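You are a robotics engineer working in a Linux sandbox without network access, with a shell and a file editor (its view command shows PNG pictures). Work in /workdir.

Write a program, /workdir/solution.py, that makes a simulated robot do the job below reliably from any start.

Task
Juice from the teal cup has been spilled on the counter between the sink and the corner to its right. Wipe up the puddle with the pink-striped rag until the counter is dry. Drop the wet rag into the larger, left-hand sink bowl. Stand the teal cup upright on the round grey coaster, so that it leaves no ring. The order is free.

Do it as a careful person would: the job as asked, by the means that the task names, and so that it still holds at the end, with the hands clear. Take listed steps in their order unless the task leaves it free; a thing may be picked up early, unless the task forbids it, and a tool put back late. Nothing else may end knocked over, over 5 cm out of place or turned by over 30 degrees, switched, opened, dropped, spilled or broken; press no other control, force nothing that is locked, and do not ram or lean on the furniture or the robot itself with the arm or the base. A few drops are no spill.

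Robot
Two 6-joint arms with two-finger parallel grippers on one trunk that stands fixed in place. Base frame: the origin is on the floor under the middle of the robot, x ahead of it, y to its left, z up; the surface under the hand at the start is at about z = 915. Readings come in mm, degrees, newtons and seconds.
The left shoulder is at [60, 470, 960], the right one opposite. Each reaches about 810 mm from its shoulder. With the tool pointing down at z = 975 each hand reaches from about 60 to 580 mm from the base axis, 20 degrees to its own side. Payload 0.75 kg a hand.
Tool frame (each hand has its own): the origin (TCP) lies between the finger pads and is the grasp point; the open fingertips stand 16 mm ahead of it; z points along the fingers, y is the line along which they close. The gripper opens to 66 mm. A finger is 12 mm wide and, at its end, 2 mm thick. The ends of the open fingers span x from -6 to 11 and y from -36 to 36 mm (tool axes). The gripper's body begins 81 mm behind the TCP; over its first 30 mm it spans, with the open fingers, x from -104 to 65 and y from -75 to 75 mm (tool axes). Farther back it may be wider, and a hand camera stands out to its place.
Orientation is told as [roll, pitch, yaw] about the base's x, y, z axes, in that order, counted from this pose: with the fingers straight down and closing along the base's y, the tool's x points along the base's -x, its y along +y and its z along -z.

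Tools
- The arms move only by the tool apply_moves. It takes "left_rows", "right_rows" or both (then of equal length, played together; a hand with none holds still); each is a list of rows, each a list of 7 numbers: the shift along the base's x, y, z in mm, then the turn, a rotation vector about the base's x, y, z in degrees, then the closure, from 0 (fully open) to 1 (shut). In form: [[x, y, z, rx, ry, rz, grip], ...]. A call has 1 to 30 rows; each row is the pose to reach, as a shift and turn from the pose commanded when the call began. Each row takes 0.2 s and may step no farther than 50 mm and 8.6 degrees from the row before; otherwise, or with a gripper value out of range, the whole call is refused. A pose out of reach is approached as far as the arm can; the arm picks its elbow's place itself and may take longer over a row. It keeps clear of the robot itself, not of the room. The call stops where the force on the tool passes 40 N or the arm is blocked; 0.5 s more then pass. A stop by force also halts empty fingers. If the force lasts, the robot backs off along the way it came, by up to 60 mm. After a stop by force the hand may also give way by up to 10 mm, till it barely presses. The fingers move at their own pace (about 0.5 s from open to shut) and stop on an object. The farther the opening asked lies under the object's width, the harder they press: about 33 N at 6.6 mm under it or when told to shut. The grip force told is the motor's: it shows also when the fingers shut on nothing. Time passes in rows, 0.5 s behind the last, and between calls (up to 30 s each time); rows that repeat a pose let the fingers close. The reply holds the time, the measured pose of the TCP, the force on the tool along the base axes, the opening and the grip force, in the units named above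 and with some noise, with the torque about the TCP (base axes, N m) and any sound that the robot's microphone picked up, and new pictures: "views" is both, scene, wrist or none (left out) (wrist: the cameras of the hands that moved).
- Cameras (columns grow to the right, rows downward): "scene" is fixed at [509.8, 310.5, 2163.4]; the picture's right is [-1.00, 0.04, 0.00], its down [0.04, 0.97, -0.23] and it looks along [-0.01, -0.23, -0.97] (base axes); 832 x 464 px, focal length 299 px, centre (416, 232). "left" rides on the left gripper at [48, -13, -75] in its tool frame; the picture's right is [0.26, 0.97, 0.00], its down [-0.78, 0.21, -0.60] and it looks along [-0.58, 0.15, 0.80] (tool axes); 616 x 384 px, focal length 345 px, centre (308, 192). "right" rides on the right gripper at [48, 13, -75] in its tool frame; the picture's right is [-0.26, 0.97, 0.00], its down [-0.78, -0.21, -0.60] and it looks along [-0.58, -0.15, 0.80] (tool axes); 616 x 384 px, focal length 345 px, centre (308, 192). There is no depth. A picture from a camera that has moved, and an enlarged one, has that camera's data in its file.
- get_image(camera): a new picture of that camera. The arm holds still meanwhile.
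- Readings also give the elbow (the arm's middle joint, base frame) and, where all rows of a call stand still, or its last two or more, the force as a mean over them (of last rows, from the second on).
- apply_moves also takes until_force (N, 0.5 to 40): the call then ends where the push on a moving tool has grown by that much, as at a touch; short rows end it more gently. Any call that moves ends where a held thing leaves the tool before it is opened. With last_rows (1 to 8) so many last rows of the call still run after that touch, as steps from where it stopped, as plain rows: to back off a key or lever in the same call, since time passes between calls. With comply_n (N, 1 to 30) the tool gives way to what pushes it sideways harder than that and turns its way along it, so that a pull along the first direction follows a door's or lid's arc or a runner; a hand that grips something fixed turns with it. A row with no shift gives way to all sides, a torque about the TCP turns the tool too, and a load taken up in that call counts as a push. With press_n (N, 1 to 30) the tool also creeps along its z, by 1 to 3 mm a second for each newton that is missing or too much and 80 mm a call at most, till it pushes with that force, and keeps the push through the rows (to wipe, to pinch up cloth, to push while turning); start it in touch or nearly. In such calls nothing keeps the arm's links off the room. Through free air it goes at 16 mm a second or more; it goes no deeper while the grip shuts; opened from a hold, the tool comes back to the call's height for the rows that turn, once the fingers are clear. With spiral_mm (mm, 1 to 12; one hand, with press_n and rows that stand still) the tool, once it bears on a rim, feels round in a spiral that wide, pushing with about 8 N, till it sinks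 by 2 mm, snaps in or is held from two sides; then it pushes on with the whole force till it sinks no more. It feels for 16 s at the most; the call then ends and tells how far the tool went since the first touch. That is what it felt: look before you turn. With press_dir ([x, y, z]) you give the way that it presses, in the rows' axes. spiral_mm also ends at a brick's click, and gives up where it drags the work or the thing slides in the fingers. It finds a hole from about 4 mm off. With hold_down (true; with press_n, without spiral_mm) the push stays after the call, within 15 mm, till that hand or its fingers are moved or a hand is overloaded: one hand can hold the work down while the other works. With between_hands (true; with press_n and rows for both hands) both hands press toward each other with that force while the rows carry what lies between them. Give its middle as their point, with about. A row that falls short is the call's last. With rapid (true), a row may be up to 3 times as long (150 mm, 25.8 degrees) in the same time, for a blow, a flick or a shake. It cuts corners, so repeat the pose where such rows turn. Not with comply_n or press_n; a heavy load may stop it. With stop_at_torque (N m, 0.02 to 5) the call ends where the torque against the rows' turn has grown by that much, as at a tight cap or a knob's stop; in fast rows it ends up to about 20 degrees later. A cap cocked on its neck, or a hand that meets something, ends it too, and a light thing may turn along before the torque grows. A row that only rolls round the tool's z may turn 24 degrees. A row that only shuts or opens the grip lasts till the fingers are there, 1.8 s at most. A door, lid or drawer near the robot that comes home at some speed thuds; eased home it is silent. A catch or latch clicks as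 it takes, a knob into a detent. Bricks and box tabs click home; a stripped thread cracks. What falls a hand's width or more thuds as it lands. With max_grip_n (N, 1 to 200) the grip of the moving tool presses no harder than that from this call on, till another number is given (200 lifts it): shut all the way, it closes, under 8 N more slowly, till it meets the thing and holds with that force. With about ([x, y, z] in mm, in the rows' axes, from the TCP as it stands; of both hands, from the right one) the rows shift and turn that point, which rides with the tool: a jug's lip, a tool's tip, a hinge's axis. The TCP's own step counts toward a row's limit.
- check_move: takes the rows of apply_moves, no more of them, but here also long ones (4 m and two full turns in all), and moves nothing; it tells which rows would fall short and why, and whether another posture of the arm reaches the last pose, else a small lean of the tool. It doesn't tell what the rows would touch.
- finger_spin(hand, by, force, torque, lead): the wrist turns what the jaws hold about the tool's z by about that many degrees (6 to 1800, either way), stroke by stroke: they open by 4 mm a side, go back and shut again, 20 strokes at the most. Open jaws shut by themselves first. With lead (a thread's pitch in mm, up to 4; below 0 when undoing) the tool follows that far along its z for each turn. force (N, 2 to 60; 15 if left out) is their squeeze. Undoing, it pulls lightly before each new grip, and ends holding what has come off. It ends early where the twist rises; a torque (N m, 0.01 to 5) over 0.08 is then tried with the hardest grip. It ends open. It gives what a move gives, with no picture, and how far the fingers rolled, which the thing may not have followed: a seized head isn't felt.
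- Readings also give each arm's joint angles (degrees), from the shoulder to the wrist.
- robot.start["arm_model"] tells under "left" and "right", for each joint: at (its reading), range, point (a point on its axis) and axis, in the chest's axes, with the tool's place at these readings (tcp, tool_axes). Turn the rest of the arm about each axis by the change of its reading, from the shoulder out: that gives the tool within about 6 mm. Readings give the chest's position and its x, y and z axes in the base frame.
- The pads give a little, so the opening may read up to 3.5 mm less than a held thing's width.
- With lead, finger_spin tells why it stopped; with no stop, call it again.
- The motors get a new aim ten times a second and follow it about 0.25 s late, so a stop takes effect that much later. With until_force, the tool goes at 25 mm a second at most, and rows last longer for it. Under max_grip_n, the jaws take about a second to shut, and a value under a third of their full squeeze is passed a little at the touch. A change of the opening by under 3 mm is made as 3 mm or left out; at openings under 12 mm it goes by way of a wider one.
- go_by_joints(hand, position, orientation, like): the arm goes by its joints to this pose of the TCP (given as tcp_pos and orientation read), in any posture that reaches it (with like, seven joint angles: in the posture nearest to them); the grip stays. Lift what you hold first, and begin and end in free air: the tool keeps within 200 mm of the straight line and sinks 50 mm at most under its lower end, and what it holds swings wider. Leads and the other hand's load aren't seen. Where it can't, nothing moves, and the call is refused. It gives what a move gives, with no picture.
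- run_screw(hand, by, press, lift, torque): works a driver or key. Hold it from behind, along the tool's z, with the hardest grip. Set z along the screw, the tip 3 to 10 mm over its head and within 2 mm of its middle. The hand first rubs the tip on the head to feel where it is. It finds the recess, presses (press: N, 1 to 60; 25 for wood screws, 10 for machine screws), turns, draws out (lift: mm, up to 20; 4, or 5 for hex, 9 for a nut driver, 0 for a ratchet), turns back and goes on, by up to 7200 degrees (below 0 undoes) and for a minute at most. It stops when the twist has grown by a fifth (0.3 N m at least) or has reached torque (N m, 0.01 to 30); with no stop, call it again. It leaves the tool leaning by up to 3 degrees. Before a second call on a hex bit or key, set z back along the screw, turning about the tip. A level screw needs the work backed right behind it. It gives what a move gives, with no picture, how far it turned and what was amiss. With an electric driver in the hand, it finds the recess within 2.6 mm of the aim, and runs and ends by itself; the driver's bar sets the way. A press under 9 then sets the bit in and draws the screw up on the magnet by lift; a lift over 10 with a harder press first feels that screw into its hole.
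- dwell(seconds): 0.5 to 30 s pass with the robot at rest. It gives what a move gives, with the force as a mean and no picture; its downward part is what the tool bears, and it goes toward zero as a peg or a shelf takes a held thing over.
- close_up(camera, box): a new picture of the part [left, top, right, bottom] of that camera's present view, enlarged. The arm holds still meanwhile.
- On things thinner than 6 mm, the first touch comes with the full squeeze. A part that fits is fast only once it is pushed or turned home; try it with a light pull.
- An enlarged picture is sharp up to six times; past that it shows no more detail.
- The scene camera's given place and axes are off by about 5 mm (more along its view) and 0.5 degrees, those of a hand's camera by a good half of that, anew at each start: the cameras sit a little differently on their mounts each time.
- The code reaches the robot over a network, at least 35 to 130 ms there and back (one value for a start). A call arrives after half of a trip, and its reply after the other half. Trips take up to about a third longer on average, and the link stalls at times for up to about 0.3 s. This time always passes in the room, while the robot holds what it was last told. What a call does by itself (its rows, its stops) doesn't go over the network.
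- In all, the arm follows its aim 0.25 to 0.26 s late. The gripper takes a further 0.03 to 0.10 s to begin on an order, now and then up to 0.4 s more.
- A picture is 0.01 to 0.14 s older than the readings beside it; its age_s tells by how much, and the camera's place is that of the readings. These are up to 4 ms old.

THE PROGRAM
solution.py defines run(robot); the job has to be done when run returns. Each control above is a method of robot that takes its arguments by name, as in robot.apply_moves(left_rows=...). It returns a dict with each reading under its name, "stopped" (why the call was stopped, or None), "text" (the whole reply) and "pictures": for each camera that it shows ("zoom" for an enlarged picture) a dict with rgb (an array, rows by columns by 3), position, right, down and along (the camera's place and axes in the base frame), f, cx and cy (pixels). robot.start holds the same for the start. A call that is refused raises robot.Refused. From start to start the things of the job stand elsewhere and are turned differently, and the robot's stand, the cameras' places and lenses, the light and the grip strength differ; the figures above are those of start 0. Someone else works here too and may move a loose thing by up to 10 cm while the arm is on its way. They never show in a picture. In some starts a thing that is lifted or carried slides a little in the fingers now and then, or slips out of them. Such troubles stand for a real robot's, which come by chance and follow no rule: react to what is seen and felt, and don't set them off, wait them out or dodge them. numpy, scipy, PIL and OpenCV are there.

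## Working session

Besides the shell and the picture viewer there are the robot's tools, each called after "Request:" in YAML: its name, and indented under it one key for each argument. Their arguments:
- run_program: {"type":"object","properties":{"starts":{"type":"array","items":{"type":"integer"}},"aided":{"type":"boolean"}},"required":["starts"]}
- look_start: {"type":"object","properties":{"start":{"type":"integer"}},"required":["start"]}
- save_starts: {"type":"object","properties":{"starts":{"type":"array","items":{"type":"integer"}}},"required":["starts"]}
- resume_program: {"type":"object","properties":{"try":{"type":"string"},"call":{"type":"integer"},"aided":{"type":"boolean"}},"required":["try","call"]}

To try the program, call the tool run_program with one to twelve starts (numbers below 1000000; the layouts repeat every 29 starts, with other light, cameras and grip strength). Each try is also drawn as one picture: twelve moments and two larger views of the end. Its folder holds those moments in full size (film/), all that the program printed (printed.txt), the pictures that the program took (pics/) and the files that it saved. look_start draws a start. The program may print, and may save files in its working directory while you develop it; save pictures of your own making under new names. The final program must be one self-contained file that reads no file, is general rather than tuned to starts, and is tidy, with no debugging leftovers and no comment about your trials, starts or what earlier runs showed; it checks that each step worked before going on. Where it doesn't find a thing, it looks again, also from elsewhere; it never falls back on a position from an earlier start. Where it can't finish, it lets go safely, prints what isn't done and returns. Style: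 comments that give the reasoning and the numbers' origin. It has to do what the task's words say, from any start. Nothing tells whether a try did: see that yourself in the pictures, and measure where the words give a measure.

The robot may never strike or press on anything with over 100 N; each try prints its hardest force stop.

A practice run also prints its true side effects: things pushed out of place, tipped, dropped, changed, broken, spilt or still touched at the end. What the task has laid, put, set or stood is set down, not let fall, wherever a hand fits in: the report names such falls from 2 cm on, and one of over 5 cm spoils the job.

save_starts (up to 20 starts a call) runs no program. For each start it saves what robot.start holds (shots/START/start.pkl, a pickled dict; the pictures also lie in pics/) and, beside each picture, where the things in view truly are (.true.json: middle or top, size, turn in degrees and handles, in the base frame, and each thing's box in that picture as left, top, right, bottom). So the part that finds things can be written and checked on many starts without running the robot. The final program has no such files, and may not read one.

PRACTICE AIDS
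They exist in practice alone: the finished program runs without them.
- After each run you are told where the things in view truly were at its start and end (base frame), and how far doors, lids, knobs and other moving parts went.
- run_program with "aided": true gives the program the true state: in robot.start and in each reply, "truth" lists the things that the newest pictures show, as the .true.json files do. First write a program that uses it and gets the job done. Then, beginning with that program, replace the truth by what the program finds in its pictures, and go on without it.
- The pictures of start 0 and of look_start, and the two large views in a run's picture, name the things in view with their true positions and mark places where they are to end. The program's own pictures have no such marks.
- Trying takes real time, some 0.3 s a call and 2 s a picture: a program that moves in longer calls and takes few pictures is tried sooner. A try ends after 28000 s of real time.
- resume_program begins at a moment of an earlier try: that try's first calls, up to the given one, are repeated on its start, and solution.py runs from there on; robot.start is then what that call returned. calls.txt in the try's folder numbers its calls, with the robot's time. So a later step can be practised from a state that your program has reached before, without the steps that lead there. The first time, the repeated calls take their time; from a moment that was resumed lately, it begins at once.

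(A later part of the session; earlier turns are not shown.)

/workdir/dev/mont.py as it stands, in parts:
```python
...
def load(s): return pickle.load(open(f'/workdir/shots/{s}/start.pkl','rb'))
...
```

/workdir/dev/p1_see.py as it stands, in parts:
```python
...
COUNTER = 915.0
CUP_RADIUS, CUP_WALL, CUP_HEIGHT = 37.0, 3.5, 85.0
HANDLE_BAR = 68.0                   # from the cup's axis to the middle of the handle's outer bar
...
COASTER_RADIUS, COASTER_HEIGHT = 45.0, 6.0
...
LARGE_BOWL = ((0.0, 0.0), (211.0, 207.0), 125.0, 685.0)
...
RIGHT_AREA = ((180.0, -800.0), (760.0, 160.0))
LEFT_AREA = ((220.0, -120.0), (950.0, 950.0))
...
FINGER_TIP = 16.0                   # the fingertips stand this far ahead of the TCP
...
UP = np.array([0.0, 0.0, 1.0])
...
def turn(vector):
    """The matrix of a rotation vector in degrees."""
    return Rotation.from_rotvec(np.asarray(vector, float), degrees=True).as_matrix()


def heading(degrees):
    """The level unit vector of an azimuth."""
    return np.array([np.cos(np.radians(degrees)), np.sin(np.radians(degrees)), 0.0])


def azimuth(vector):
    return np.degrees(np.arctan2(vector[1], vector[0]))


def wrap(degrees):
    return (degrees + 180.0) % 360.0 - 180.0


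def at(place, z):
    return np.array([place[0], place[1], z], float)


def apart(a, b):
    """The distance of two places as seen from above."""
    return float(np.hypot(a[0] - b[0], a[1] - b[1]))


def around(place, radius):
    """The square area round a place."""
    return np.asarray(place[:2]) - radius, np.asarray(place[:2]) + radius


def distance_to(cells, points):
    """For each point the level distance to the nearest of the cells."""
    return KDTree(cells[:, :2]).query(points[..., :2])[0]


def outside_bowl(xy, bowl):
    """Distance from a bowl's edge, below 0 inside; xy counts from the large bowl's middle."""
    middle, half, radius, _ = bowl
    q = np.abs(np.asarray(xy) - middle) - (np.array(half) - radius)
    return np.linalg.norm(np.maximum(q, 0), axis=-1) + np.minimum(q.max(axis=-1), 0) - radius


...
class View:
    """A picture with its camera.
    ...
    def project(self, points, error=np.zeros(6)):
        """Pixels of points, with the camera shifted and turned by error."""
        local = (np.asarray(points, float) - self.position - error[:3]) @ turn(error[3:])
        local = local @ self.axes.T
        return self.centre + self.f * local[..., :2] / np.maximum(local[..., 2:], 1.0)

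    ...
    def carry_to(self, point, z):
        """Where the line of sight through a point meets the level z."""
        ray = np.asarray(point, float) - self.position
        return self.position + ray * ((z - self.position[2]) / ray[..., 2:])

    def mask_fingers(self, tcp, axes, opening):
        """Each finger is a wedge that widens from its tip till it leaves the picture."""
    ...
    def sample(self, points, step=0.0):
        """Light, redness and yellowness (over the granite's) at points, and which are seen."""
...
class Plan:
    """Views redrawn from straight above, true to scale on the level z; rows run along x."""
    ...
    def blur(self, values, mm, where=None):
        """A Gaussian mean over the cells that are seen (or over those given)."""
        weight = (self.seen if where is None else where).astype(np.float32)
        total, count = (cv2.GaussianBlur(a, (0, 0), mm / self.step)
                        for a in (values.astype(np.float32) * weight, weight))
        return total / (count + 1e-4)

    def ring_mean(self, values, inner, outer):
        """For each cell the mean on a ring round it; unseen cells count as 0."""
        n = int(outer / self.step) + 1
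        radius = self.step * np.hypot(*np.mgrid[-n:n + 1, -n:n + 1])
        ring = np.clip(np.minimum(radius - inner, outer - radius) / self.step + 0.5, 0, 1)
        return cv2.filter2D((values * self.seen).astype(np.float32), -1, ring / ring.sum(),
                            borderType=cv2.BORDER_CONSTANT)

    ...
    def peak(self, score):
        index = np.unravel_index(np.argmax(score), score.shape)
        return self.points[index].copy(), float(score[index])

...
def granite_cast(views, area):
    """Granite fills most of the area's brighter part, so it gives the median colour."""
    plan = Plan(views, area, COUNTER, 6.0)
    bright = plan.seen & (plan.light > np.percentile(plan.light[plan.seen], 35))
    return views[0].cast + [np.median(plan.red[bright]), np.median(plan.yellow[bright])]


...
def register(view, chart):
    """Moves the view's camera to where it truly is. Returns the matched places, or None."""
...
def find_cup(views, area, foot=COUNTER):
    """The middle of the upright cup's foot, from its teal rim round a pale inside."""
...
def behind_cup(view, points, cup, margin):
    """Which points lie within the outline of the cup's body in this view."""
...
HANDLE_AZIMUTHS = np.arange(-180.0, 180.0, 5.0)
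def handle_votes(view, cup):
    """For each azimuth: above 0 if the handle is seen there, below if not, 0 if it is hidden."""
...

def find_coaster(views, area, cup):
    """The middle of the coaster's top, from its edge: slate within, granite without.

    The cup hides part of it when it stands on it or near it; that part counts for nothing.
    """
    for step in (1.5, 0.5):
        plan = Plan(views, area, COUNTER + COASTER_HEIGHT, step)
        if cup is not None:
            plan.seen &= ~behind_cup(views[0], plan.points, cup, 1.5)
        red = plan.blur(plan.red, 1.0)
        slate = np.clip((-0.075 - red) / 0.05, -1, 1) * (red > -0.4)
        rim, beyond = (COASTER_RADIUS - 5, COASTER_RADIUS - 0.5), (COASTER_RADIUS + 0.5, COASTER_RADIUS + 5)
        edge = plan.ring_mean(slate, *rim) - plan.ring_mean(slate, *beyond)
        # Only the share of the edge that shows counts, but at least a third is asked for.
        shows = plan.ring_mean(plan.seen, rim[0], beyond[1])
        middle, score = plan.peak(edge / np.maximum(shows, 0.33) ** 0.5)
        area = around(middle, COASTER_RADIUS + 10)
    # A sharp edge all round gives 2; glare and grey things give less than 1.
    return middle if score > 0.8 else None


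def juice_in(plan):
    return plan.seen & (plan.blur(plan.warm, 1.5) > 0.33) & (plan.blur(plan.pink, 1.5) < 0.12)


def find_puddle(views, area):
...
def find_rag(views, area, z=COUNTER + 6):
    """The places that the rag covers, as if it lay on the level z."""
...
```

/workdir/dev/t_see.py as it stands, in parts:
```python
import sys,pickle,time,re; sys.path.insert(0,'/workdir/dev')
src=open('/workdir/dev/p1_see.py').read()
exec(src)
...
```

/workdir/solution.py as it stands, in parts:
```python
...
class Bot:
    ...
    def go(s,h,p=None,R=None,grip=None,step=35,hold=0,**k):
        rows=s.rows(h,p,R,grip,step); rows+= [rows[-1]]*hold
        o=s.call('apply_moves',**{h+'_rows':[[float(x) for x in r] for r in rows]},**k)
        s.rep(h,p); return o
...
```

```bash
cd /workdir && python - <<'EOF'
s=open('dev/p1_see.py').read()
i=s.index('def find_coaster'); j=s.index('def juice_in')
s=s[:i]+'''def find_coaster(views, area, cup):
    """The middle of the coaster's top: a disc of slate with a sharp edge and granite round it.

    The cup hides part of it when it stands on it or near it; that part counts for nothing.
    """
    def mean(inner, outer, least):
        """The mean of what shows of a ring; it is weakened where less than least shows."""
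        shows = plan.ring_mean(plan.seen, inner, outer)
        return plan.ring_mean(slate, inner, outer) / np.maximum(shows, least)

    r = COASTER_RADIUS
    for step in (1.5, 0.5):
        plan = Plan(views, area, COUNTER + COASTER_HEIGHT, step)
        if cup is not None:
            plan.seen &= ~behind_cup(views[0], plan.points, cup, 1.5)
        red = plan.blur(plan.red, 1.2)
        slate = np.clip((-0.07 - red) / 0.05, -1, 1) * (red > -0.4)     # slate is -0.13, granite 0
        edge = (mean(r - 5, r - 0.5, 0.4) - mean(r + 0.5, r + 5, 0.4)) / 2
        middle, score = plan.peak(edge + np.minimum(mean(0, r - 1, 0.15), -mean(r + 1, r + 13, 0.5)))
        area = around(middle, r + 18)
    # The coaster gives 1.3 to 1.8; glare and the cup's glow on the granite give less than 1.
    return middle if score > 1.05 else None


'''+s[j:]
open('dev/p1_see.py','w').write(s)
EOF
cat > dev/p2_act.py <<'EOF'


# ------------------------------------------------------------------------------ the arms

# A pose is [x, y, z, tilt about x, tilt about y, yaw]. Straight lines in these numbers never
# take the wrist the wrong way round.
HAND_LENGTH = 200.0                 # from the wrist to the TCP, by the arm's model
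REACH = 585.0                       # of the wrist from the shoulder; the stretched arm is 606
POINTING_DOWN = np.diag([-1.0, 1.0, -1.0])


class Mishap(Exception):
    """A step went wrong in a way that calls for a new look and another go."""


class Unfinished(Exception):
    """A part of the job can't be done."""


def pose_at(place, yaw, lean=0.0, toward=0.0):
    """The pose of a hand whose fingertips lean toward an azimuth."""
    return np.r_[place, lean * heading(toward - 90)[:2], yaw]


def axes_of(pose):
    """The tool's axes, as columns."""
    return turn(at(pose[3:], 0.0)) @ turn(pose[5] * UP) @ POINTING_DOWN


def pose_of(place, axes):
    hinge = np.cross(-UP, axes[:, 2])
    sine = np.linalg.norm(hinge)
    tilt = hinge * np.degrees(np.arctan2(sine, -axes[2, 2])) / (sine + 1e-12)
    return np.r_[place, tilt[:2], azimuth(-turn(-tilt) @ axes[:, 0])]


def raised(pose, mm):
    return pose + np.r_[mm * UP, 0, 0, 0]


def drawn_back(pose, mm):
    """The pose moved back along its fingers."""
    return pose - np.r_[mm * axes_of(pose)[:, 2], 0, 0, 0]


class Arm:
    """One arm, told where to go in the scene camera's frame."""

    def __init__(self, robot, name):
        self.robot, self.name, self.reading = robot, name, robot.start
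        side = 1 if name == "left" else -1
        self.shoulder = np.array(robot.start["arm_model"][name]["joints"][1]["point"]) + robot.start["chest position"]
        # Turned inwards beside the shoulder, the arm hides nothing of the counter from above.
        self.rest = pose_at(self.shoulder + [0, -240 * side, 190], -60 * side)
        self.error = np.zeros(6)                # the true pose less the pose that is read
        self.aim = self.read()                  # the pose last commanded, as well as it is known
        self.grip = 0.0
        self.cast = None

    def read(self):
        angles = self.reading[self.name + "_orientation"]
        axes = Rotation.from_euler("xyz", angles, degrees=True).as_matrix() @ POINTING_DOWN
        return pose_of(self.reading[self.name + "_tcp_pos"], axes)

    @property
    def pose(self):
        return self.read() + self.error

    @property
    def opening(self):
        return self.reading[self.name + "_opening"]

    @property
    def holds(self):
        """The cup's wall and one layer of the rag each keep the fingers 3 mm apart or more."""
        return self.grip == 1.0 and self.opening > 1.5

    def stretch(self, pose):
        """How far the wrist would be from the shoulder."""
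        return np.linalg.norm(drawn_back(pose, HAND_LENGTH)[:3] - self.error[:3] - self.shoulder)

    def reaching(self, place, yaw=None):
        """The steepest pose at a place that is in reach; by default the hand faces outward."""
        outward = azimuth(place - self.shoulder)
        yaw = outward if yaw is None else yaw
        poses = [pose_at(place, yaw, lean, outward) for lean in range(0, 61, 3)]
        return next((pose for pose in poses if self.stretch(pose) < REACH), poses[-1])

    def move(self, *poses, step=35.0, grip=None, wait=0, **options):
        """Goes through the poses in straight lines, then stands for so many rows."""
        self.grip = self.grip if grip is None else grip
        way = [self.aim]
        for pose in poses:
            change = pose - self.error - way[-1]
            degrees = np.linalg.norm(change[3:5]) + abs(change[5])      # a row may turn 8.6
            count = int(max(np.linalg.norm(change[:3]) / step, degrees / 8.0)) + 1
            way += list(way[-1] + np.outer(np.arange(1, count + 1) / count, change))
        way += [way[-1]] * wait
        for first in range(0, len(way) - 1, 22):                        # under half a turn a call
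            start, *goals = way[first:first + 23]
            turns = Rotation.from_matrix([axes_of(goal) @ axes_of(start).T for goal in goals])
            rows = [[*map(float, goal[:3] - start[:3]), *map(float, vector), self.grip]
                    for goal, vector in zip(goals, turns.as_rotvec(degrees=True))]
            self.reading = self.robot.apply_moves(**{self.name + "_rows": rows}, **options)
            note(self.name, len(rows), 'goal', goals[-1] + self.error, 'at', self.pose, 'open', self.opening, 'F', self.reading[self.name + '_force'], options or '', self.reading['stopped'] or '')  # DEV
            if self.reading["stopped"]:
                self.aim = self.read()
                raise Mishap(f"the {self.name} arm was stopped: {self.reading['stopped']}")
        # Friction leaves the tool some millimetres off its command. Making up half of that in the
        # next move keeps the command known without overshooting where the arm turns back.
        self.aim = self.read() if "press_n" in options else (way[-1] + self.read()) / 2

    def settle(self, pose, tolerance, height_tolerance=4.0):
        """Makes up what friction has left over, till the tool is at the pose."""
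        for _ in range(5):
            if apart(pose, self.pose) < tolerance and abs(pose[2] - self.pose[2]) < height_tolerance:
                return
            self.aim = self.read()
            self.move(pose, step=10.0)

    def look(self, chart):
        """The view of the hand's camera. Where it shows granite, it also tells the true pose."""
        view = View(self.robot.get_image(camera=self.name)["pictures"][self.name], (0.0, 0.0))
        read, camera, axes = self.read(), view.position, view.axes
        view.mask_fingers(read[:3], axes_of(read), self.opening)

        # The camera rides on the hand, so both are off by the same shift and turn.
        rotation = axes_of(self.pose) @ axes_of(read).T
        view.move(self.pose[:3] + rotation @ (camera - read[:3]) - camera, rotation)
        places = register(view, chart)
        if places is not None:
            rotation = view.axes.T @ axes
            tcp = view.position + rotation @ (read[:3] - camera)
            self.error = pose_of(tcp, rotation @ axes_of(read)) - read
            self.cast = np.median(view.sample(places[None], 6.0)[0][0, :, 1:], axis=0)
        note(self.name, 'look', None if places is None else len(places), 'error', self.error)  # DEV
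        if self.cast is None:
            view.cast = granite_cast([view], around(self.pose, 300))
        else:
            view.cast = self.cast
        return view


# ------------------------------------------------------------------------------ the job

ATTEMPTS = 6
GRIP_DEPTH = 15.0       # the TCP below the cup's rim; the fingertips go 31 mm down the wall
CARRY_HEIGHT = 22.0     # of the cup's foot: clear of the coaster, and no fall to speak of
CENTRED = 5.0           # the coaster stands out 8 mm round the cup
WIPE_FORCE = 4.0
RAG_HEIGHT = COUNTER + 200.0        # a rag held by its middle hangs 140 mm below the TCP


class Job:
    def __init__(self, robot):
        self.robot = robot
        self.left, self.right = Arm(robot, "left"), Arm(robot, "right")
        self.overview = View(robot.start["pictures"]["scene"], (0.0, 0.0))
        self.cast = np.zeros(2)
        self.views = self.chart = None                  # of the right-hand counter
        self.sink = self.cup = self.coaster = self.puddle = self.wet = None
        self.handle = None                              # votes for the handle's azimuth
        self.cup_placed = self.dry = self.rag_dropped = False

    # ---------------------------------------------------------------------- looking

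    def close_up(self, area):
        """The scene camera's enlarged view of a part of the counter, and of a cup's height over it."""
        (x0, y0), (x1, y1) = area
        pixels = self.overview.project([(x, y, z) for x in (x0, x1) for y in (y0, y1)
                                        for z in (COUNTER, COUNTER + CUP_HEIGHT)])
        size = np.array(self.overview.rgb.shape[1::-1])
        low = np.clip(pixels.min(axis=0), 0, size - 16)
        high = np.clip(pixels.max(axis=0) + 1, low + 16, size)
        reply = self.robot.close_up(camera="scene", box=[int(n) for n in (*low, *high)])
        return View(reply["pictures"]["zoom"], self.cast)

    def park(self, arm):
        """Lifts a hand over everything on the counter and takes it out of the picture."""
        if apart(arm.pose, arm.rest) < 40:
            return
        high = arm.reaching(at(arm.pose, max(arm.pose[2], COUNTER + 160)), arm.pose[5])
        before_shoulder = pose_at(at(arm.shoulder + [240, 0, 0], arm.rest[2]), 0.0)
        way = [before_shoulder] if arm is self.left else []     # the left goes round the right hand
        arm.move(*([high] if high[2] > arm.pose[2] + 20 else []), *way, arm.rest, grip=0.0)

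    def survey(self):
        """Parks both arms and takes the right-hand counter in two enlarged halves."""
        self.park(self.left)
        self.park(self.right)
        (x0, y0), (x1, y1) = RIGHT_AREA
        middle = (y0 + y1) / 2
        self.views = [self.close_up(((x0 + 20, y0 + 30), (x1 - 40, middle + 20))),
                      self.close_up(((x0 + 20, middle - 20), (x1 - 40, y1 - 20)))]
        self.cast = granite_cast(self.views, RIGHT_AREA)
        for view in self.views:
            view.cast = self.cast
        self.chart = Plan(self.views, RIGHT_AREA, COUNTER, 1.5)

    def search(self, name, finder, arm, views, area):
        """Runs a finder on the views, and failing that on what a hand sees along the area."""
        found = finder(views, area)
        if found is None:
            views = []
            for y in np.arange(area[0][1] + 150, area[1][1] - 100, 160):
                place = np.array([arm.shoulder[0] + 220, y, COUNTER + 260])
                arm.move(arm.reaching(place, 0.0), grip=0.0)
                views.insert(0, arm.look(self.chart))
                found = finder(views, area)
                if found is not None and (arm is self.left or found[..., 1].mean() < y + 80):
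                    break                                       # the whole of it has been in view
            self.park(arm)
        if found is None:
            raise Unfinished(f"the {name} was not found")
        note('found', name, np.reshape(found, (-1, 3)).mean(axis=0), np.size(found) // 3)  # DEV
        return found

    def locate_cup(self):
        """Finds the cup and the coaster with the arms parked, and measures them enlarged."""
        self.survey()
        cup = self.search("upright cup", find_cup, self.right, self.views, RIGHT_AREA)
        coaster = self.search("coaster", lambda views, area: find_coaster(views, area, cup),
                              self.right, self.views, RIGHT_AREA)
        foot = COUNTER + COASTER_HEIGHT * (apart(cup, coaster) < COASTER_RADIUS)
        view = self.close_up(around(cup, 80))
        sharper = find_cup([view], around(cup, 60), foot)
        self.cup = at(cup, foot) if sharper is None else sharper
        self.handle = handle_votes(view, self.cup)
        sharper = find_coaster([view], around(coaster, 70), self.cup) if foot > COUNTER else None
        self.coaster = coaster if sharper is None else sharper
        self.cup_placed = apart(self.cup, self.coaster) < CENTRED
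        note('cup', self.cup, 'coaster', self.coaster, 'off', apart(self.cup, self.coaster), 'handle', HANDLE_AZIMUTHS[self.handle.argmax()])  # DEV

    # ---------------------------------------------------------------------- the cup

    def wall_pose(self, foot, yaw, side, lean):
        """The hand astride the wall of a cup at this place; the cup is too wide to span."""
        place = foot + (CUP_RADIUS - CUP_WALL / 2) * heading(yaw + 90 * side)
        # The hand leans only about the line along which it closes, so the cup stays upright.
        return pose_at(place + (CUP_HEIGHT - GRIP_DEPTH) * UP, yaw, lean, yaw)

    def awkwardness(self, pose, lift):
        """A cost, in mm, of a pose that the hand must also leave upwards by lift."""
        body = np.array([(x, y, -81.0) for x, y in ((-104, -40), (-104, 40), (0, -75), (0, 75),
                                                    (80, -40), (80, 40))])
        back = (pose[:3] + body @ axes_of(pose).T)[:, 0].max()
        # The dish rack and the blender stand from 30 mm behind the large bowl's middle on.
        return (20 * max(self.right.stretch(raised(pose, lift)) - REACH, 0)
                + 3 * max(back - self.sink[0] - 15, 0)
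                + 0.15 * abs(pose[5]) + np.linalg.norm(pose[3:5]))

    def choose_grasp(self):
        """Yaw, side and lean of the best grasp; 55 degrees keep the fingers off the handle."""
        handle = HANDLE_AZIMUTHS[self.handle.argmax()]
        grasps = [(yaw, side, lean) for yaw in range(-90, 91, 15) for side in (1, -1)
                  for lean in (0, 6, 12, 18, 24) if abs(wrap(yaw + 90 * side - handle)) > 55]
        return min(grasps, key=lambda grasp: self.awkwardness(self.wall_pose(self.cup, *grasp), 55))

    def look_at_cup(self):
        """Measures the cup anew with the hand's camera; tells how far it is from where it was."""
        view = self.right.look(self.chart)
        cup = find_cup([view], around(self.cup, 150), self.cup[2])
        note('hand sees cup', cup)  # DEV
        if cup is None:
            raise Mishap("the cup is no longer where it was")
        moved, self.cup = apart(cup, self.cup), cup
        self.handle = 0.5 * self.handle + handle_votes(view, cup)
        return moved

    def take_cup(self):
        """Grips the cup's wall and returns the grasp."""
        arm = self.right
        # From 50 mm short of the cup and 90 mm over it, it shows whole between the open fingers.
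        arm.move(arm.reaching(self.cup + [-50, 0, CUP_HEIGHT + 90], 0.0), grip=0.0)
        self.look_at_cup()
        grasp = self.choose_grasp()
        for _ in range(ATTEMPTS):
            # The fingertips hover 25 mm over the rim, opened to 46 mm: the inner one clears
            # the far wall. Someone may move the cup, so go down only where it is seen to stay.
            arm.move(raised(self.wall_pose(self.cup, *grasp), GRIP_DEPTH + FINGER_TIP + 25), grip=0.3)
            if self.look_at_cup() < 5:
                break
            grasp = self.choose_grasp()
        else:
            raise Mishap("the cup doesn't stay in place")
        pose = self.wall_pose(self.cup, *grasp)
        note('grasp', grasp)  # DEV
        arm.move(raised(pose, GRIP_DEPTH + FINGER_TIP + 8), step=15.0)
        arm.settle(raised(pose, GRIP_DEPTH + FINGER_TIP + 8), 5.0, 6.0)
        arm.move(pose, step=15.0)
        arm.settle(pose, 2.5)
        arm.look(self.chart)  # DEV
        arm.move(grip=1.0, wait=4)
        if not (arm.holds and arm.opening < 12):
            raise Mishap("the fingers didn't close on the cup's wall")
        return grasp

    def choose_setting(self, grasp):
        """The pose that stands the held cup on the coaster, its handle out of the rag's way."""
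        yaw, side, lean = grasp
        handle = HANDLE_AZIMUTHS[self.handle.argmax()]
        puddle = self.puddle.mean(axis=0)

        def cost(new_yaw):
            facing = abs(wrap(handle + new_yaw - yaw - azimuth(puddle - self.coaster))) < 75
            in_the_way = facing and not self.dry and apart(puddle, self.coaster) < 200
            return (self.awkwardness(self.wall_pose(self.coaster, new_yaw, side, lean), 55)
                    + 0.3 * abs(new_yaw - yaw) + 100 * in_the_way)

        return self.wall_pose(self.coaster, min(range(-120, 121, 15), key=cost), side, lean)

    def carry_cup(self, grasp):
        """Carries the held cup low over the counter and lowers it till it bears on the coaster."""
        arm = self.right
        start, goal = self.wall_pose(self.cup, *grasp), self.choose_setting(grasp)
        goal[2] += arm.pose[2] - start[2]               # as deep as the wall was really gripped
        start[2] = arm.pose[2]
        over_goal = raised(goal, CARRY_HEIGHT - COASTER_HEIGHT)
        lifted = np.r_[start[:2], over_goal[2], start[3:]]
        arm.move(lifted, step=10.0)
        arm.settle(lifted, 15.0)
        arm.look(self.chart)  # DEV
        # The hand turns only on the second half, away from the things at the back.
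        halfway = self.wall_pose((self.cup + self.coaster) / 2, *grasp)
        halfway[2] = over_goal[2]
        arm.move(halfway, step=20.0)
        arm.move(over_goal, step=20.0)
        arm.look(self.chart)
        if not arm.holds:
            raise Mishap("the cup has slipped out of the fingers")
        arm.settle(raised(goal, 11), 2.0, 5.0)
        arm.move(raised(goal, 5), step=5.0)
        arm.settle(raised(goal, 5), 2.0)
        arm.look(self.chart)  # DEV

    def release_cup(self):
        """Sets a held cup down on what is under it, and draws the fingers out upwards."""
        arm = self.right
        for _ in range(3):
            if not arm.holds:
                break
            height = arm.pose[2]
            arm.move(wait=7, press_n=3, press_dir=[0, 0, -1])
            if height - arm.pose[2] < 14:               # through free air it would sink 22 mm
                break
        arm.move(grip=0.5, wait=3)
        clear = COUNTER + COASTER_HEIGHT + CUP_HEIGHT + FINGER_TIP + 25
        arm.move(raised(arm.pose, max(clear - arm.pose[2], 0)), step=20.0)

    def place_cup(self):
        for _ in range(ATTEMPTS):
            if self.cup_placed:
                return
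            try:
                self.carry_cup(self.take_cup())
            except Mishap as mishap:
                print(f"Once more: {mishap}.")
            self.release_cup()
            self.locate_cup()
        if not self.cup_placed:
            raise Unfinished("the cup could not be stood on the coaster")

    # ---------------------------------------------------------------------- the rag

    def pinch(self, arm, rag):
        """Pinches up the rag near its middle, where the hand has room."""
        level = rag[0, 2]
        room = (rag[:, 0] < self.sink[0] - 80) & (np.linalg.norm((rag - self.cup)[:, :2], axis=1) > 100)
        if not room.any():
            raise Unfinished("the rag lies where no hand fits")
        spot = min(rag[room], key=lambda cell: apart(cell, rag.mean(axis=0)))
        pose = arm.reaching(at(spot, level + FINGER_TIP + 12))
        above = arm.reaching(at(spot, level + 130) - 25 * heading(pose[5]))
        arm.move(raised(above, 40) if arm.stretch(raised(above, 40)) < REACH else above, above, grip=0.0)
        seen = find_rag([arm.look(self.chart)], around(spot, 200), level)
        note('pinch', spot, 'seen', None if seen is None else (len(seen), np.mean(distance_to(rag, seen) < 30)))  # DEV
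        if seen is None or np.mean(distance_to(rag, seen) < 30) < 0.7:
            raise Mishap("the rag is no longer where it was")
        arm.move(raised(pose, 15), step=25.0)
        arm.move(pose, step=10.0)
        arm.move(wait=7, press_n=WIPE_FORCE, press_dir=[0, 0, -1])
        arm.move(grip=1.0, wait=6, press_n=WIPE_FORCE, press_dir=[0, 0, -1])
        arm.move(arm.reaching(at(above, RAG_HEIGHT)), step=25.0)
        self.check_rag(arm)

    @staticmethod
    def check_rag(arm):
        if not arm.holds:
            raise Mishap(f"the rag is not in the {arm.name} hand")

    def wiping_pose(self, place, z):
        """The wiping hand at a place, kept off the cup and the rack.

        Turned sideways the hand is narrowest towards the rack. Its lean takes the body 25 mm
        farther off the rack and lifts the camera over the cup's rim.
        """
        place = np.array([min(place[0], self.sink[0] - 48), place[1], z])
        bar = self.cup + HANDLE_BAR * heading(HANDLE_AZIMUTHS[self.handle.argmax()])
        for thing, room in ((self.cup, CUP_RADIUS + 50), (bar, 50)):
            place += max(room - apart(place, thing), 0) * heading(azimuth(place - thing))
        return pose_at(place, 90.0, 20.0, -35.0)

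    def strokes(self, wet, axis):
        """Places of a zigzag over the wet cells, in lanes along x (axis 0) or y (axis 1)."""
        middle = (wet.min(axis=0) + wet.max(axis=0))[:2] / 2
        half = np.maximum(np.ptp(wet, axis=0)[:2] / 2, 25.0)
        across = half[1 - axis] - 12                    # the pressed wad is wider than a lane
        places = []
        for number, lane in enumerate(np.linspace(-across, across, int(2 * across / 30) + 2)):
            for end in (1, -1) if number % 2 == 0 else (-1, 1):
                offset = [end * (half[axis] + 5), lane]
                places.append(middle + (offset if axis == 0 else offset[::-1]))
        return places

    def wipe_once(self, wet):
        """Lands the rag on the side away from the cup, then wipes crosswise under pressure."""
        arm = self.right
        places = self.strokes(wet, 1) + self.strokes(wet, 0)
        landing = np.array([wet[:, 0].mean(), wet[:, 1].max() + 10])
        arm.move(self.wiping_pose(landing + [-20, 50], RAG_HEIGHT - 15))
        arm.move(self.wiping_pose(landing, COUNTER + 48), step=25.0)
        arm.move(wait=5, press_n=WIPE_FORCE, press_dir=[0, 0, -1])
        self.check_rag(arm)
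        z = arm.pose[2]
        arm.move(*(self.wiping_pose(place, z) for place in places), self.wiping_pose(landing, z),
                 step=20.0, press_n=WIPE_FORCE, press_dir=[0, 0, -1])
        arm.move(self.wiping_pose(landing + [-20, 20], RAG_HEIGHT - 15))
        self.check_rag(arm)

    def hidden_margin(self, pose, place):
        """How far the right arm at a pose stays off a place, as the scene camera sees it."""
        shoulder, wrist = self.right.shoulder, drawn_back(pose, HAND_LENGTH)[:3]
        span = np.linalg.norm(wrist - shoulder)
        upward = np.cross(np.cross(wrist - shoulder, UP), wrist - shoulder)
        elbow = ((shoulder + wrist) / 2
                 + np.sqrt(max(303.0 ** 2 - span ** 2 / 4, 0)) * upward / np.linalg.norm(upward))
        parts = ((elbow, wrist, 50), (wrist, pose[:3], 105), (pose[:3], pose[:3] - 140 * UP, 90))
        return min(apart(self.overview.carry_to(point, COUNTER), place) - 1.2 * radius
                   for a, b, radius in parts for point in np.linspace(a, b, 6))

    def find_wet(self):
        """Holds the rag aside, over the counter, and looks for what is left of the puddle."""
        arm, middle = self.right, self.puddle.mean(axis=0)
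        places = [np.array([self.sink[0] - x, self.sink[1] - y, RAG_HEIGHT])
                  for x in (130, 170, 210) for y in range(600, 1200, 40)]
        poses = [arm.reaching(place) for place in places if apart(place, self.cup) > 130]
        # A margin of 75 mm frees the puddle's site; of those poses the one nearest the sink.
        arm.move(max(poses, key=lambda pose: min(self.hidden_margin(pose, middle), 75) + pose[1] / 50))
        note('margin', self.hidden_margin(arm.pose, middle))  # DEV
        self.check_rag(arm)
        return find_wet(self.close_up(around(middle, 65)), self.puddle, self.cup)

    def wipe(self):
        for _ in range(4):
            self.wipe_once(self.wet)
            wet = self.find_wet()
            note('wet', len(wet), wet.mean(axis=0) if len(wet) else '')  # DEV
            self.dry = len(wet) < 5                     # square mm; less than one drop
            if self.dry:
                break
            self.wet = wet
        self.wet = None

    def hand_over(self):
        """The left hand comes in nearly level and takes the rag just under the right fingers."""
        def poses(y):
            # 185 mm before the large bowl's middle, a falling rag lands well on the counter.
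            place = np.array([self.sink[0] - 185, y, RAG_HEIGHT - 10])
            return pose_at(place, 90.0, 35.0, 90.0), pose_at(place - 55 * UP, -90.0, 75.0, -90.0)

        left, right = self.left, self.right
        # Both go by their readings here, which agree within a few millimetres.
        left.error = right.error = np.r_[right.error[:3], 0, 0, 0]
        giving, taking = min((poses(self.sink[1] - y) for y in range(610, 760, 10)),
                             key=lambda pair: max(right.stretch(pair[0]), left.stretch(pair[1])))
        right.move(giving)
        right.settle(giving, 6.0, 6.0)
        for depth in (5, 25, -10):
            self.check_rag(right)
            left.move(drawn_back(taking, 130), grip=0.0)
            left.move(drawn_back(taking, 60), step=25.0)
            left.look(self.chart)  # DEV
            left.move(drawn_back(taking, -depth), step=15.0)
            left.look(self.chart)  # DEV
            left.move(grip=1.0, wait=3)
            if left.holds:
                right.move(grip=0.0, wait=3)
                right.move(drawn_back(giving, 90), step=25.0)
                return
        left.move(drawn_back(taking, 130), grip=0.0)
        raise Mishap("the left hand didn't get hold of the rag")

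    def rag_in_bowl(self, views, bowl):
        """The rag's cells on the floor of a bowl, or None."""
        middle, half, _, floor = bowl
        middle = self.sink[:2] + middle
        rag = find_rag(views, (middle - half, middle + half), floor + 20)
        if rag is None:
            return None
        # Seen at a slant, a rag on the counter or in the other bowl may line up with this floor.
        through = views[0].carry_to(rag.mean(axis=0), COUNTER)
        return rag if outside_bowl(through[:2] - self.sink[:2], bowl) < 0 else None

    def drop_rag(self):
        """Takes the rag over the large bowl's front half, lowers it in and lets go."""
        arm = self.left
        # 140 mm before the bowl's middle the hand passes well in front of the tap.
        front = self.sink[0] - 140
        over_bowl = arm.reaching(np.array([front, self.sink[1] - 10, RAG_HEIGHT]), 0.0)
        if arm.pose[1] < self.sink[1] - 400:
            arm.move(arm.reaching(np.array([front, self.sink[1] - 480, RAG_HEIGHT + 10])))
        arm.move(over_bowl)
        self.check_rag(arm)
        arm.move(arm.reaching(at(self.sink + [-50, -10, 0], COUNTER + 30), 0.0),
                 arm.reaching(at(self.sink + [-40, -10, 0], COUNTER - 20), 0.0))
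        for _ in range(3):
            arm.move(grip=0.0, wait=6)
            arm.move(arm.reaching(at(self.sink + [-60, -10, 0], COUNTER + 60), 0.0), over_bowl)
            if self.rag_in_bowl([arm.look(self.chart)], LARGE_BOWL) is not None:
                return
            note('rag not seen in bowl')  # DEV
            break

    def locate_rag(self):
        """Finds the rag with the arms parked. Returns its cells, or None if it is in its bowl."""
        self.survey()
        sink_views = [self.close_up((self.sink[:2] - [230, 540], self.sink[:2] + 220))]
        self.rag_dropped = self.rag_in_bowl(sink_views, LARGE_BOWL) is not None
        if self.rag_dropped:
            return None
        return self.search("rag", find_rag, self.right, self.views, RIGHT_AREA)

    def deal_with_rag(self):
        left, right = self.left, self.right
        for _ in range(ATTEMPTS):
            try:
                if not (left.holds or right.holds):
                    rag = self.locate_rag()
                    if rag is None:
                        return
                    self.pinch(right, rag)
                if self.wet is not None:
                    self.wipe()
                if not left.holds:
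                    self.hand_over()
                self.drop_rag()
            except Mishap as mishap:
                print(f"Once more: {mishap}.")
        raise Unfinished("the rag kept getting away")

    # ---------------------------------------------------------------------- all of it

    def do(self):
        self.survey()
        self.sink = self.search("sink", find_sink, self.left, [self.close_up(LEFT_AREA)], LEFT_AREA)
        self.puddle = self.wet = self.search("puddle", find_puddle, self.right, self.views, RIGHT_AREA)
        self.locate_cup()
        self.place_cup()
        self.deal_with_rag()
        self.locate_cup()
        self.place_cup()


def run(robot):
    job = Job(robot)
    try:
        job.do()
    except (Unfinished, Mishap) as trouble:
        print(f"Stopped: {trouble}.")
    print(f"cup {job.cup_placed} dry {job.dry} rag {job.rag_dropped}")
EOF
cat > dev/rec.py <<'EOF'


import pickle, time
np.set_printoptions(precision=1, suppress=True, linewidth=250)
_LOG=[]; _NOTES=open('notes.txt','w'); _T=[0.0]
def note(*a):
    print(len(_LOG),'%.1f'%_T[0],*[('%.2f'%x if isinstance(x,float) else x) for x in a],file=_NOTES,flush=True)
_peak=Plan.peak
def _pk(s,sc):
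    import sys
    p,v=_peak(s,sc); note('   peak',sys._getframe(1).f_code.co_name,s.step,p[:2],v); return p,v
Plan.peak=_pk
class _Rec:
    def __init__(s,r): s._r=r; s.start=r.start; s.Refused=r.Refused
    def __getattr__(s,n):
        f=getattr(s._r,n)
        def g(**k):
            o=f(**k); _LOG.append((n,k,o)); _T[0]=o.get('t',_T[0]); return o
        return g
_run=run
def run(robot):
    try: _run(_Rec(robot))
    finally: pickle.dump([('start',{},robot.start)]+_LOG,open('log.pkl','wb'))
EOF
cat > dev/build.sh <<'EOF'
#!/bin/bash
cd /workdir
if [ "$1" = dev ]; then cat dev/p1_see.py dev/p2_act.py dev/rec.py $2 > solution.py
else cat dev/p1_see.py dev/p2_act.py | grep -v '# DEV$' > solution.py; fi
python -m py_compile solution.py && rm -rf __pycache__ && wc -l solution.py
EOF
chmod +x dev/build.sh; dev/build.sh dev; python - <<'EOF'
import pickle
s=pickle.load(open('/workdir/shots/0/start.pkl','rb')); print(s.keys()); print(s['arm_model']['left'])
EOF
```

```text
997 solution.py
dict_keys(['stopped', 'text', 't', 'left_tcp_pos', 'left_orientation', 'left_force', 'left_torque', 'left_opening', 'left_grip_force', 'left_joint angles', 'left_elbow', 'right_tcp_pos', 'right_orientation', 'right_force', 'right_torque', 'right_opening', 'right_grip_force', 'right_joint angles', 'right_elbow', 'chest position', 'chest axes', 'pictures', 'arm_model'])
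{'at': [-0.12, -2.42, 0.0, 79.58, 0.06, 103.53, -0.22], 'range': [[-175.0, 175.0], [-104.0, 70.0], [0.0, 0.0], [2.0, 178.0], [-175.0, 175.0], [-105.0, 126.0], [-175.0, 175.0]], 'point': [[60.0, 470.0, -48.0], [60.0, 470.0, 0.0], [60.0, 470.0, 0.0], [106.8, 470.1, 302.3], [301.8, 470.5, 346.7], [399.3, 470.7, 368.9], [398.1, 470.6, 264.2]], 'axis': [[0.0, 0.0, -1.0], [-0.0022, 1.0, 0.0], [0.0, 0.0, 0.0], [-0.0022, 1.0, 0.0], [-0.975, -0.0021, -0.2223], [-0.0019, 1.0, -0.0011], [0.0119, 0.0011, 0.9999]], 'slides': [False, False, False, False, False, False, False], 'tcp': [397.0, 470.5, 169.2], 'tool_axes': [[-0.9999, 0.0012, 0.0111], [0.0012, 1.0, -0.0011], [-0.0111, -0.0011, -0.9999]]}
```

```bash
cd /workdir && python - <<'EOF'
s=open('dev/p2_act.py').read()
s=s.replace('''        self.shoulder = np.array(robot.start["arm_model"][name]["joints"][1]["point"]) + robot.start["chest position"]
''','''        self.shoulder = np.add(robot.start["arm_model"][name]["point"][1],
                               robot.start["chest position"])
''')
open('dev/p2_act.py','w').write(s)
EOF
dev/build.sh dev
```

```text
998 solution.py
```

Request:
run_program:
  starts: [0,2,7]

```text
start 0: the program crashed; ended at 82 s after 58 calls; force stops 0; side effects: rag is still touched; picture: runs/009_start0/film.png
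truly, at the start (base frame, mm): pink rag middle [489.0, -141.0, 922.0], its own corners [[526.0, -26.0, 920.0], [613.0, -119.0, 918.0], [492.0, -276.0, 919.0], [357.0, -130.0, 919.0]], 86% lying open; sink middle [643.0, 534.0, 775.0], turned -90.0 degrees; teal coffee cup middle [592.0, -565.0, 958.0], turned 179.0 degrees; slate coaster middle [384.0, -520.0, 918.0], turned -56.0 degrees; blue sponge middle [600.0, 313.0, 889.0]; fork middle [688.0, 748.0, 1026.0], turned -90.0 degrees; fork middle [703.0, 749.0, 1025.0], turned -90.0 degrees; frosted food box middle [760.0, -328.0, 1005.0], turned -90.0 degrees; fork middle [673.0, 777.0, 1024.0], turned 90.0 degrees; long red box lid middle [760.0, -284.0, 1005.0], turned -90.0 degrees; red box lid middle [755.0, -260.0, 991.0], turned -90.0 degrees
truly, at the end (base frame, mm): pink rag middle [452.0, -87.0, 1046.0], its own corners [[430.0, -96.0, 985.0], [457.0, -29.0, 996.0], [462.0, -123.0, 979.0], [447.0, -100.0, 970.0]], 22% lying open; sink middle [643.0, 534.0, 775.0], turned -90.0 degrees; teal coffee cup middle [366.0, -521.0, 964.0], turned -173.0 degrees; slate coaster middle [384.0, -520.0, 918.0], turned -56.0 degrees; red beaker middle [736.0, -151.0, 968.0], turned -92.0 degrees; small steel bowl middle [772.0, -158.0, 1039.0], turned -67.0 degrees; red box lid middle [755.0, -260.0, 991.0], turned -90.0 degrees; long red box lid middle [760.0, -284.0, 1005.0], turned -90.0 degrees; white dish rack middle [800.0, -200.0, 978.0], turned -90.0 degrees; cream plate middle [839.0, -148.0, 1036.0], turned -90.0 degrees; frosted food box middle [760.0, -328.0, 1005.0], turned -90.0 degrees; blue sponge middle [600.0, 313.0, 889.0]
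truly, parts that move: blender beater turns from 0 (shut) to 360 (open) degrees: 0 at the start, 0 to 0 on the way, 0 at the end
ost recent call last):
  File "<frozen runpy>", line 203, in _run_module_as_main
  File "<frozen runpy>", line 88, in _run_code
  File "solution.py", line 997, in run
    try: _run(_Rec(robot))
         ~~~~^^^^^^^^^^^^^
  File "solution.py", line 972, in run
    job.do()
    ~~~~~~^^
  File "solution.py", line 964, in do
    self.deal_with_rag()
    ~~~~~~~~~~~~~~~~~~^^
  File "solution.py", line 950, in deal_with_rag
    self.hand_over()
    ~~~~~~~~~~~~~~^^
  File "solution.py", line 887, in hand_over
    left.look(self.chart)  # DEV
    ~~~~~~~~~^^^^^^^^^^^^
  File "solution.py", line 543, in look
    view.cast = granite_cast([view], around(self.pose, 300))
                ~~~~~~~~~~~~^^^^^^^^^^^^^^^^^^^^^^^^^^^^^^^^
  File "solution.py", line 197, in granite_cast
    bright = plan.seen & (plan.light > np.percentile(plan.light[plan.seen], 35))
                                       ~~~~~~~~~~~~~^^^^^^^^^^^^^^^^^^^^^^^^^^^
    return _quantile_unchecked(
        a, q, axis, out, overwrite_input, method, keepdims, weights)
    return _ureduce(a,
                    func=_quantile_ureduce_func,
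    ...<5 lines>...
                    overwrite_input=overwrite_input,
                    method=method)
    r = func(a, **kwargs)
    result = _quantile(arr,
                       quantiles=q,
    ...<2 lines>...
                       out=out,
                       weights=wgt)
    slices_having_nans = np.isnan(arr[-1, ...])
                                  ~~~^^^^^^^^^
IndexError: index -1 is out of bounds for axis 0 with size 0

start 2: the program ran to its end; ended at 178 s after 170 calls; force stops 0; side effects: none; picture: runs/009_start2/film.png
truly, at the start (base frame, mm): pink rag middle [389.0, -41.0, 922.0], its own corners [[426.0, 74.0, 920.0], [513.0, -19.0, 918.0], [392.0, -176.0, 919.0], [257.0, -30.0, 919.0]], 86% lying open; sink middle [543.0, 634.0, 775.0], turned -90.0 degrees; teal coffee cup middle [522.0, -573.0, 958.0], turned 0.0 degrees; slate coaster middle [461.0, -388.0, 918.0], turned 57.0 degrees; frosted food box middle [660.0, -228.0, 1005.0], turned -90.0 degrees; dessert spoon middle [598.0, 66.0, 1008.0], turned 92.0 degrees; long red box lid middle [660.0, -184.0, 1005.0], turned -90.0 degrees; dessert spoon middle [612.0, 66.0, 1008.0], turned 93.0 degrees; red box lid middle [655.0, -160.0, 991.0], turned -90.0 degrees; dessert spoon middle [627.0, 66.0, 1008.0], turned 93.0 degrees; dessert spoon middle [641.0, 66.0, 1008.0], turned 94.0 degrees; red beaker middle [636.0, -51.0, 968.0], turned -92.0 degrees; blender lid middle [710.0, -405.0, 1159.0], turned -98.0 degrees; small steel bowl middle [672.0, -58.0, 1039.0], turned -67.0 degrees; blender jug middle [706.0, -432.0, 1030.0], turned -98.0 degrees; blender beater middle [710.0, -405.0, 951.0], turned to 0.0 degrees (shut 0.0, open 360.0)
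truly, at the end (base frame, mm): pink rag middle [389.0, -41.0, 922.0], its own corners [[426.0, 74.0, 920.0], [513.0, -19.0, 918.0], [392.0, -176.0, 919.0], [257.0, -30.0, 919.0]], 86% lying open; sink middle [543.0, 634.0, 775.0], turned -90.0 degrees; teal coffee cup middle [467.0, -383.0, 964.0], turned -11.0 degrees; slate coaster middle [459.0, -386.0, 918.0], turned 60.0 degrees; dishwasher power button middle [253.0, -380.0, 853.0], slid to -0.0 (shut 0.0, open 3.0); dishwasher start button middle [253.0, -420.0, 853.0], slid to -0.0 (shut 0.0, open 3.0)
truly, parts that move: blender beater turns from 0 (shut) to 360 (open) degrees: 0 at the start, 0 to 0 on the way, 0 at the end; contact grill plate turns from 0 (shut) to 100 (open) degrees: -0 at the start, -0 to -0 on the way, -0 at the end; dishwasher power button slides from 0 (shut) to 3 (open) mm: -0 at the start, -0 to -0 on the way, -0 at the end; dishwasher start button slides from 0 (shut) to 3 (open) mm: -0 at the start, -0 to -0 on the way, -0 at the end
Stopped: the cup could not be stood on the coaster.
cup False dry False rag False

start 7: the program crashed; ended at 126 s after 105 calls; force stops 0; side effects: rag is still touched; picture: runs/009_start7/film.png
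truly, at the start (base frame, mm): pink rag middle [389.0, -41.0, 922.0], its own corners [[426.0, 74.0, 920.0], [513.0, -19.0, 918.0], [392.0, -176.0, 919.0], [257.0, -30.0, 919.0]], 86% lying open; sink middle [543.0, 634.0, 775.0], turned -90.0 degrees; teal coffee cup middle [490.0, -511.0, 958.0], turned -70.0 degrees; slate coaster middle [371.0, -447.0, 918.0], turned 178.0 degrees; blue sponge middle [500.0, 413.0, 889.0]; frosted food box middle [660.0, -228.0, 1005.0], turned -90.0 degrees; long red box lid middle [660.0, -184.0, 1005.0], turned -90.0 degrees; red box lid middle [655.0, -160.0, 991.0], turned -90.0 degrees; swivel spout middle [746.0, 512.0, 1137.0], turned to 0.0 degrees (shut -49.0, open 21.0); red beaker middle [636.0, -51.0, 968.0], turned -92.0 degrees; small steel bowl middle [672.0, -58.0, 1039.0], turned -67.0 degrees; white dish rack middle [700.0, -100.0, 978.0], turned -90.0 degrees; dessert spoon middle [598.0, 66.0, 1008.0], turned 92.0 degrees; blender jug middle [706.0, -432.0, 1030.0], turned -98.0 degrees; dessert spoon middle [612.0, 66.0, 1008.0], turned 93.0 degrees; blender beater middle [710.0, -405.0, 951.0], turned to 0.0 degrees (shut 0.0, open 360.0)
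truly, at the end (base frame, mm): pink rag middle [348.0, -82.0, 1056.0], its own corners [[339.0, -88.0, 975.0], [345.0, -25.0, 1025.0], [389.0, -95.0, 1019.0], [342.0, -93.0, 970.0]], 22% lying open; sink middle [543.0, 634.0, 775.0], turned -90.0 degrees; teal coffee cup middle [374.0, -463.0, 964.0], turned -72.0 degrees; slate coaster middle [371.0, -447.0, 918.0], turned 178.0 degrees; dessert spoon middle [598.0, 66.0, 1008.0], turned 92.0 degrees; dessert spoon middle [612.0, 66.0, 1008.0], turned 93.0 degrees; dessert spoon middle [627.0, 66.0, 1008.0], turned 93.0 degrees; red beaker middle [636.0, -51.0, 968.0], turned -92.0 degrees; dessert spoon middle [641.0, 66.0, 1008.0], turned 94.0 degrees; small steel bowl middle [672.0, -58.0, 1039.0], turned -67.0 degrees; red box lid middle [655.0, -160.0, 991.0], turned -90.0 degrees; long red box lid middle [660.0, -184.0, 1005.0], turned -90.0 degrees; white dish rack middle [700.0, -100.0, 978.0], turned -90.0 degrees; frosted food box middle [660.0, -228.0, 1005.0], turned -90.0 degrees
truly, parts that move: swivel spout turns from -49 (shut) to 21 (open) degrees: 0 at the start, 0 to 0 on the way, 0 at the end; blender beater turns from 0 (shut) to 360 (open) degrees: 0 at the start, 0 to 0 on the way, 0 at the end
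ost recent call last):
  File "<frozen runpy>", line 203, in _run_module_as_main
  File "<frozen runpy>", line 88, in _run_code
  File "solution.py", line 997, in run
    try: _run(_Rec(robot))
         ~~~~^^^^^^^^^^^^^
  File "solution.py", line 972, in run
    job.do()
    ~~~~~~^^
  File "solution.py", line 964, in do
    self.deal_with_rag()
    ~~~~~~~~~~~~~~~~~~^^
  File "solution.py", line 950, in deal_with_rag
    self.hand_over()
    ~~~~~~~~~~~~~~^^
  File "solution.py", line 887, in hand_over
    left.look(self.chart)  # DEV
    ~~~~~~~~~^^^^^^^^^^^^
  File "solution.py", line 543, in look
    view.cast = granite_cast([view], around(self.pose, 300))
                ~~~~~~~~~~~~^^^^^^^^^^^^^^^^^^^^^^^^^^^^^^^^
  File "solution.py", line 197, in granite_cast
    bright = plan.seen & (plan.light > np.percentile(plan.light[plan.seen], 35))
                                       ~~~~~~~~~~~~~^^^^^^^^^^^^^^^^^^^^^^^^^^^
    return _quantile_unchecked(
        a, q, axis, out, overwrite_input, method, keepdims, weights)
    return _ureduce(a,
                    func=_quantile_ureduce_func,
    ...<5 lines>...
                    overwrite_input=overwrite_input,
                    method=method)
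    r = func(a, **kwargs)
    result = _quantile(arr,
                       quantiles=q,
    ...<2 lines>...
                       out=out,
                       weights=wgt)
    slices_having_nans = np.isnan(arr[-1, ...])
                                  ~~~^^^^^^^^^
IndexError: index -1 is out of bounds for axis 0 with size 0
```

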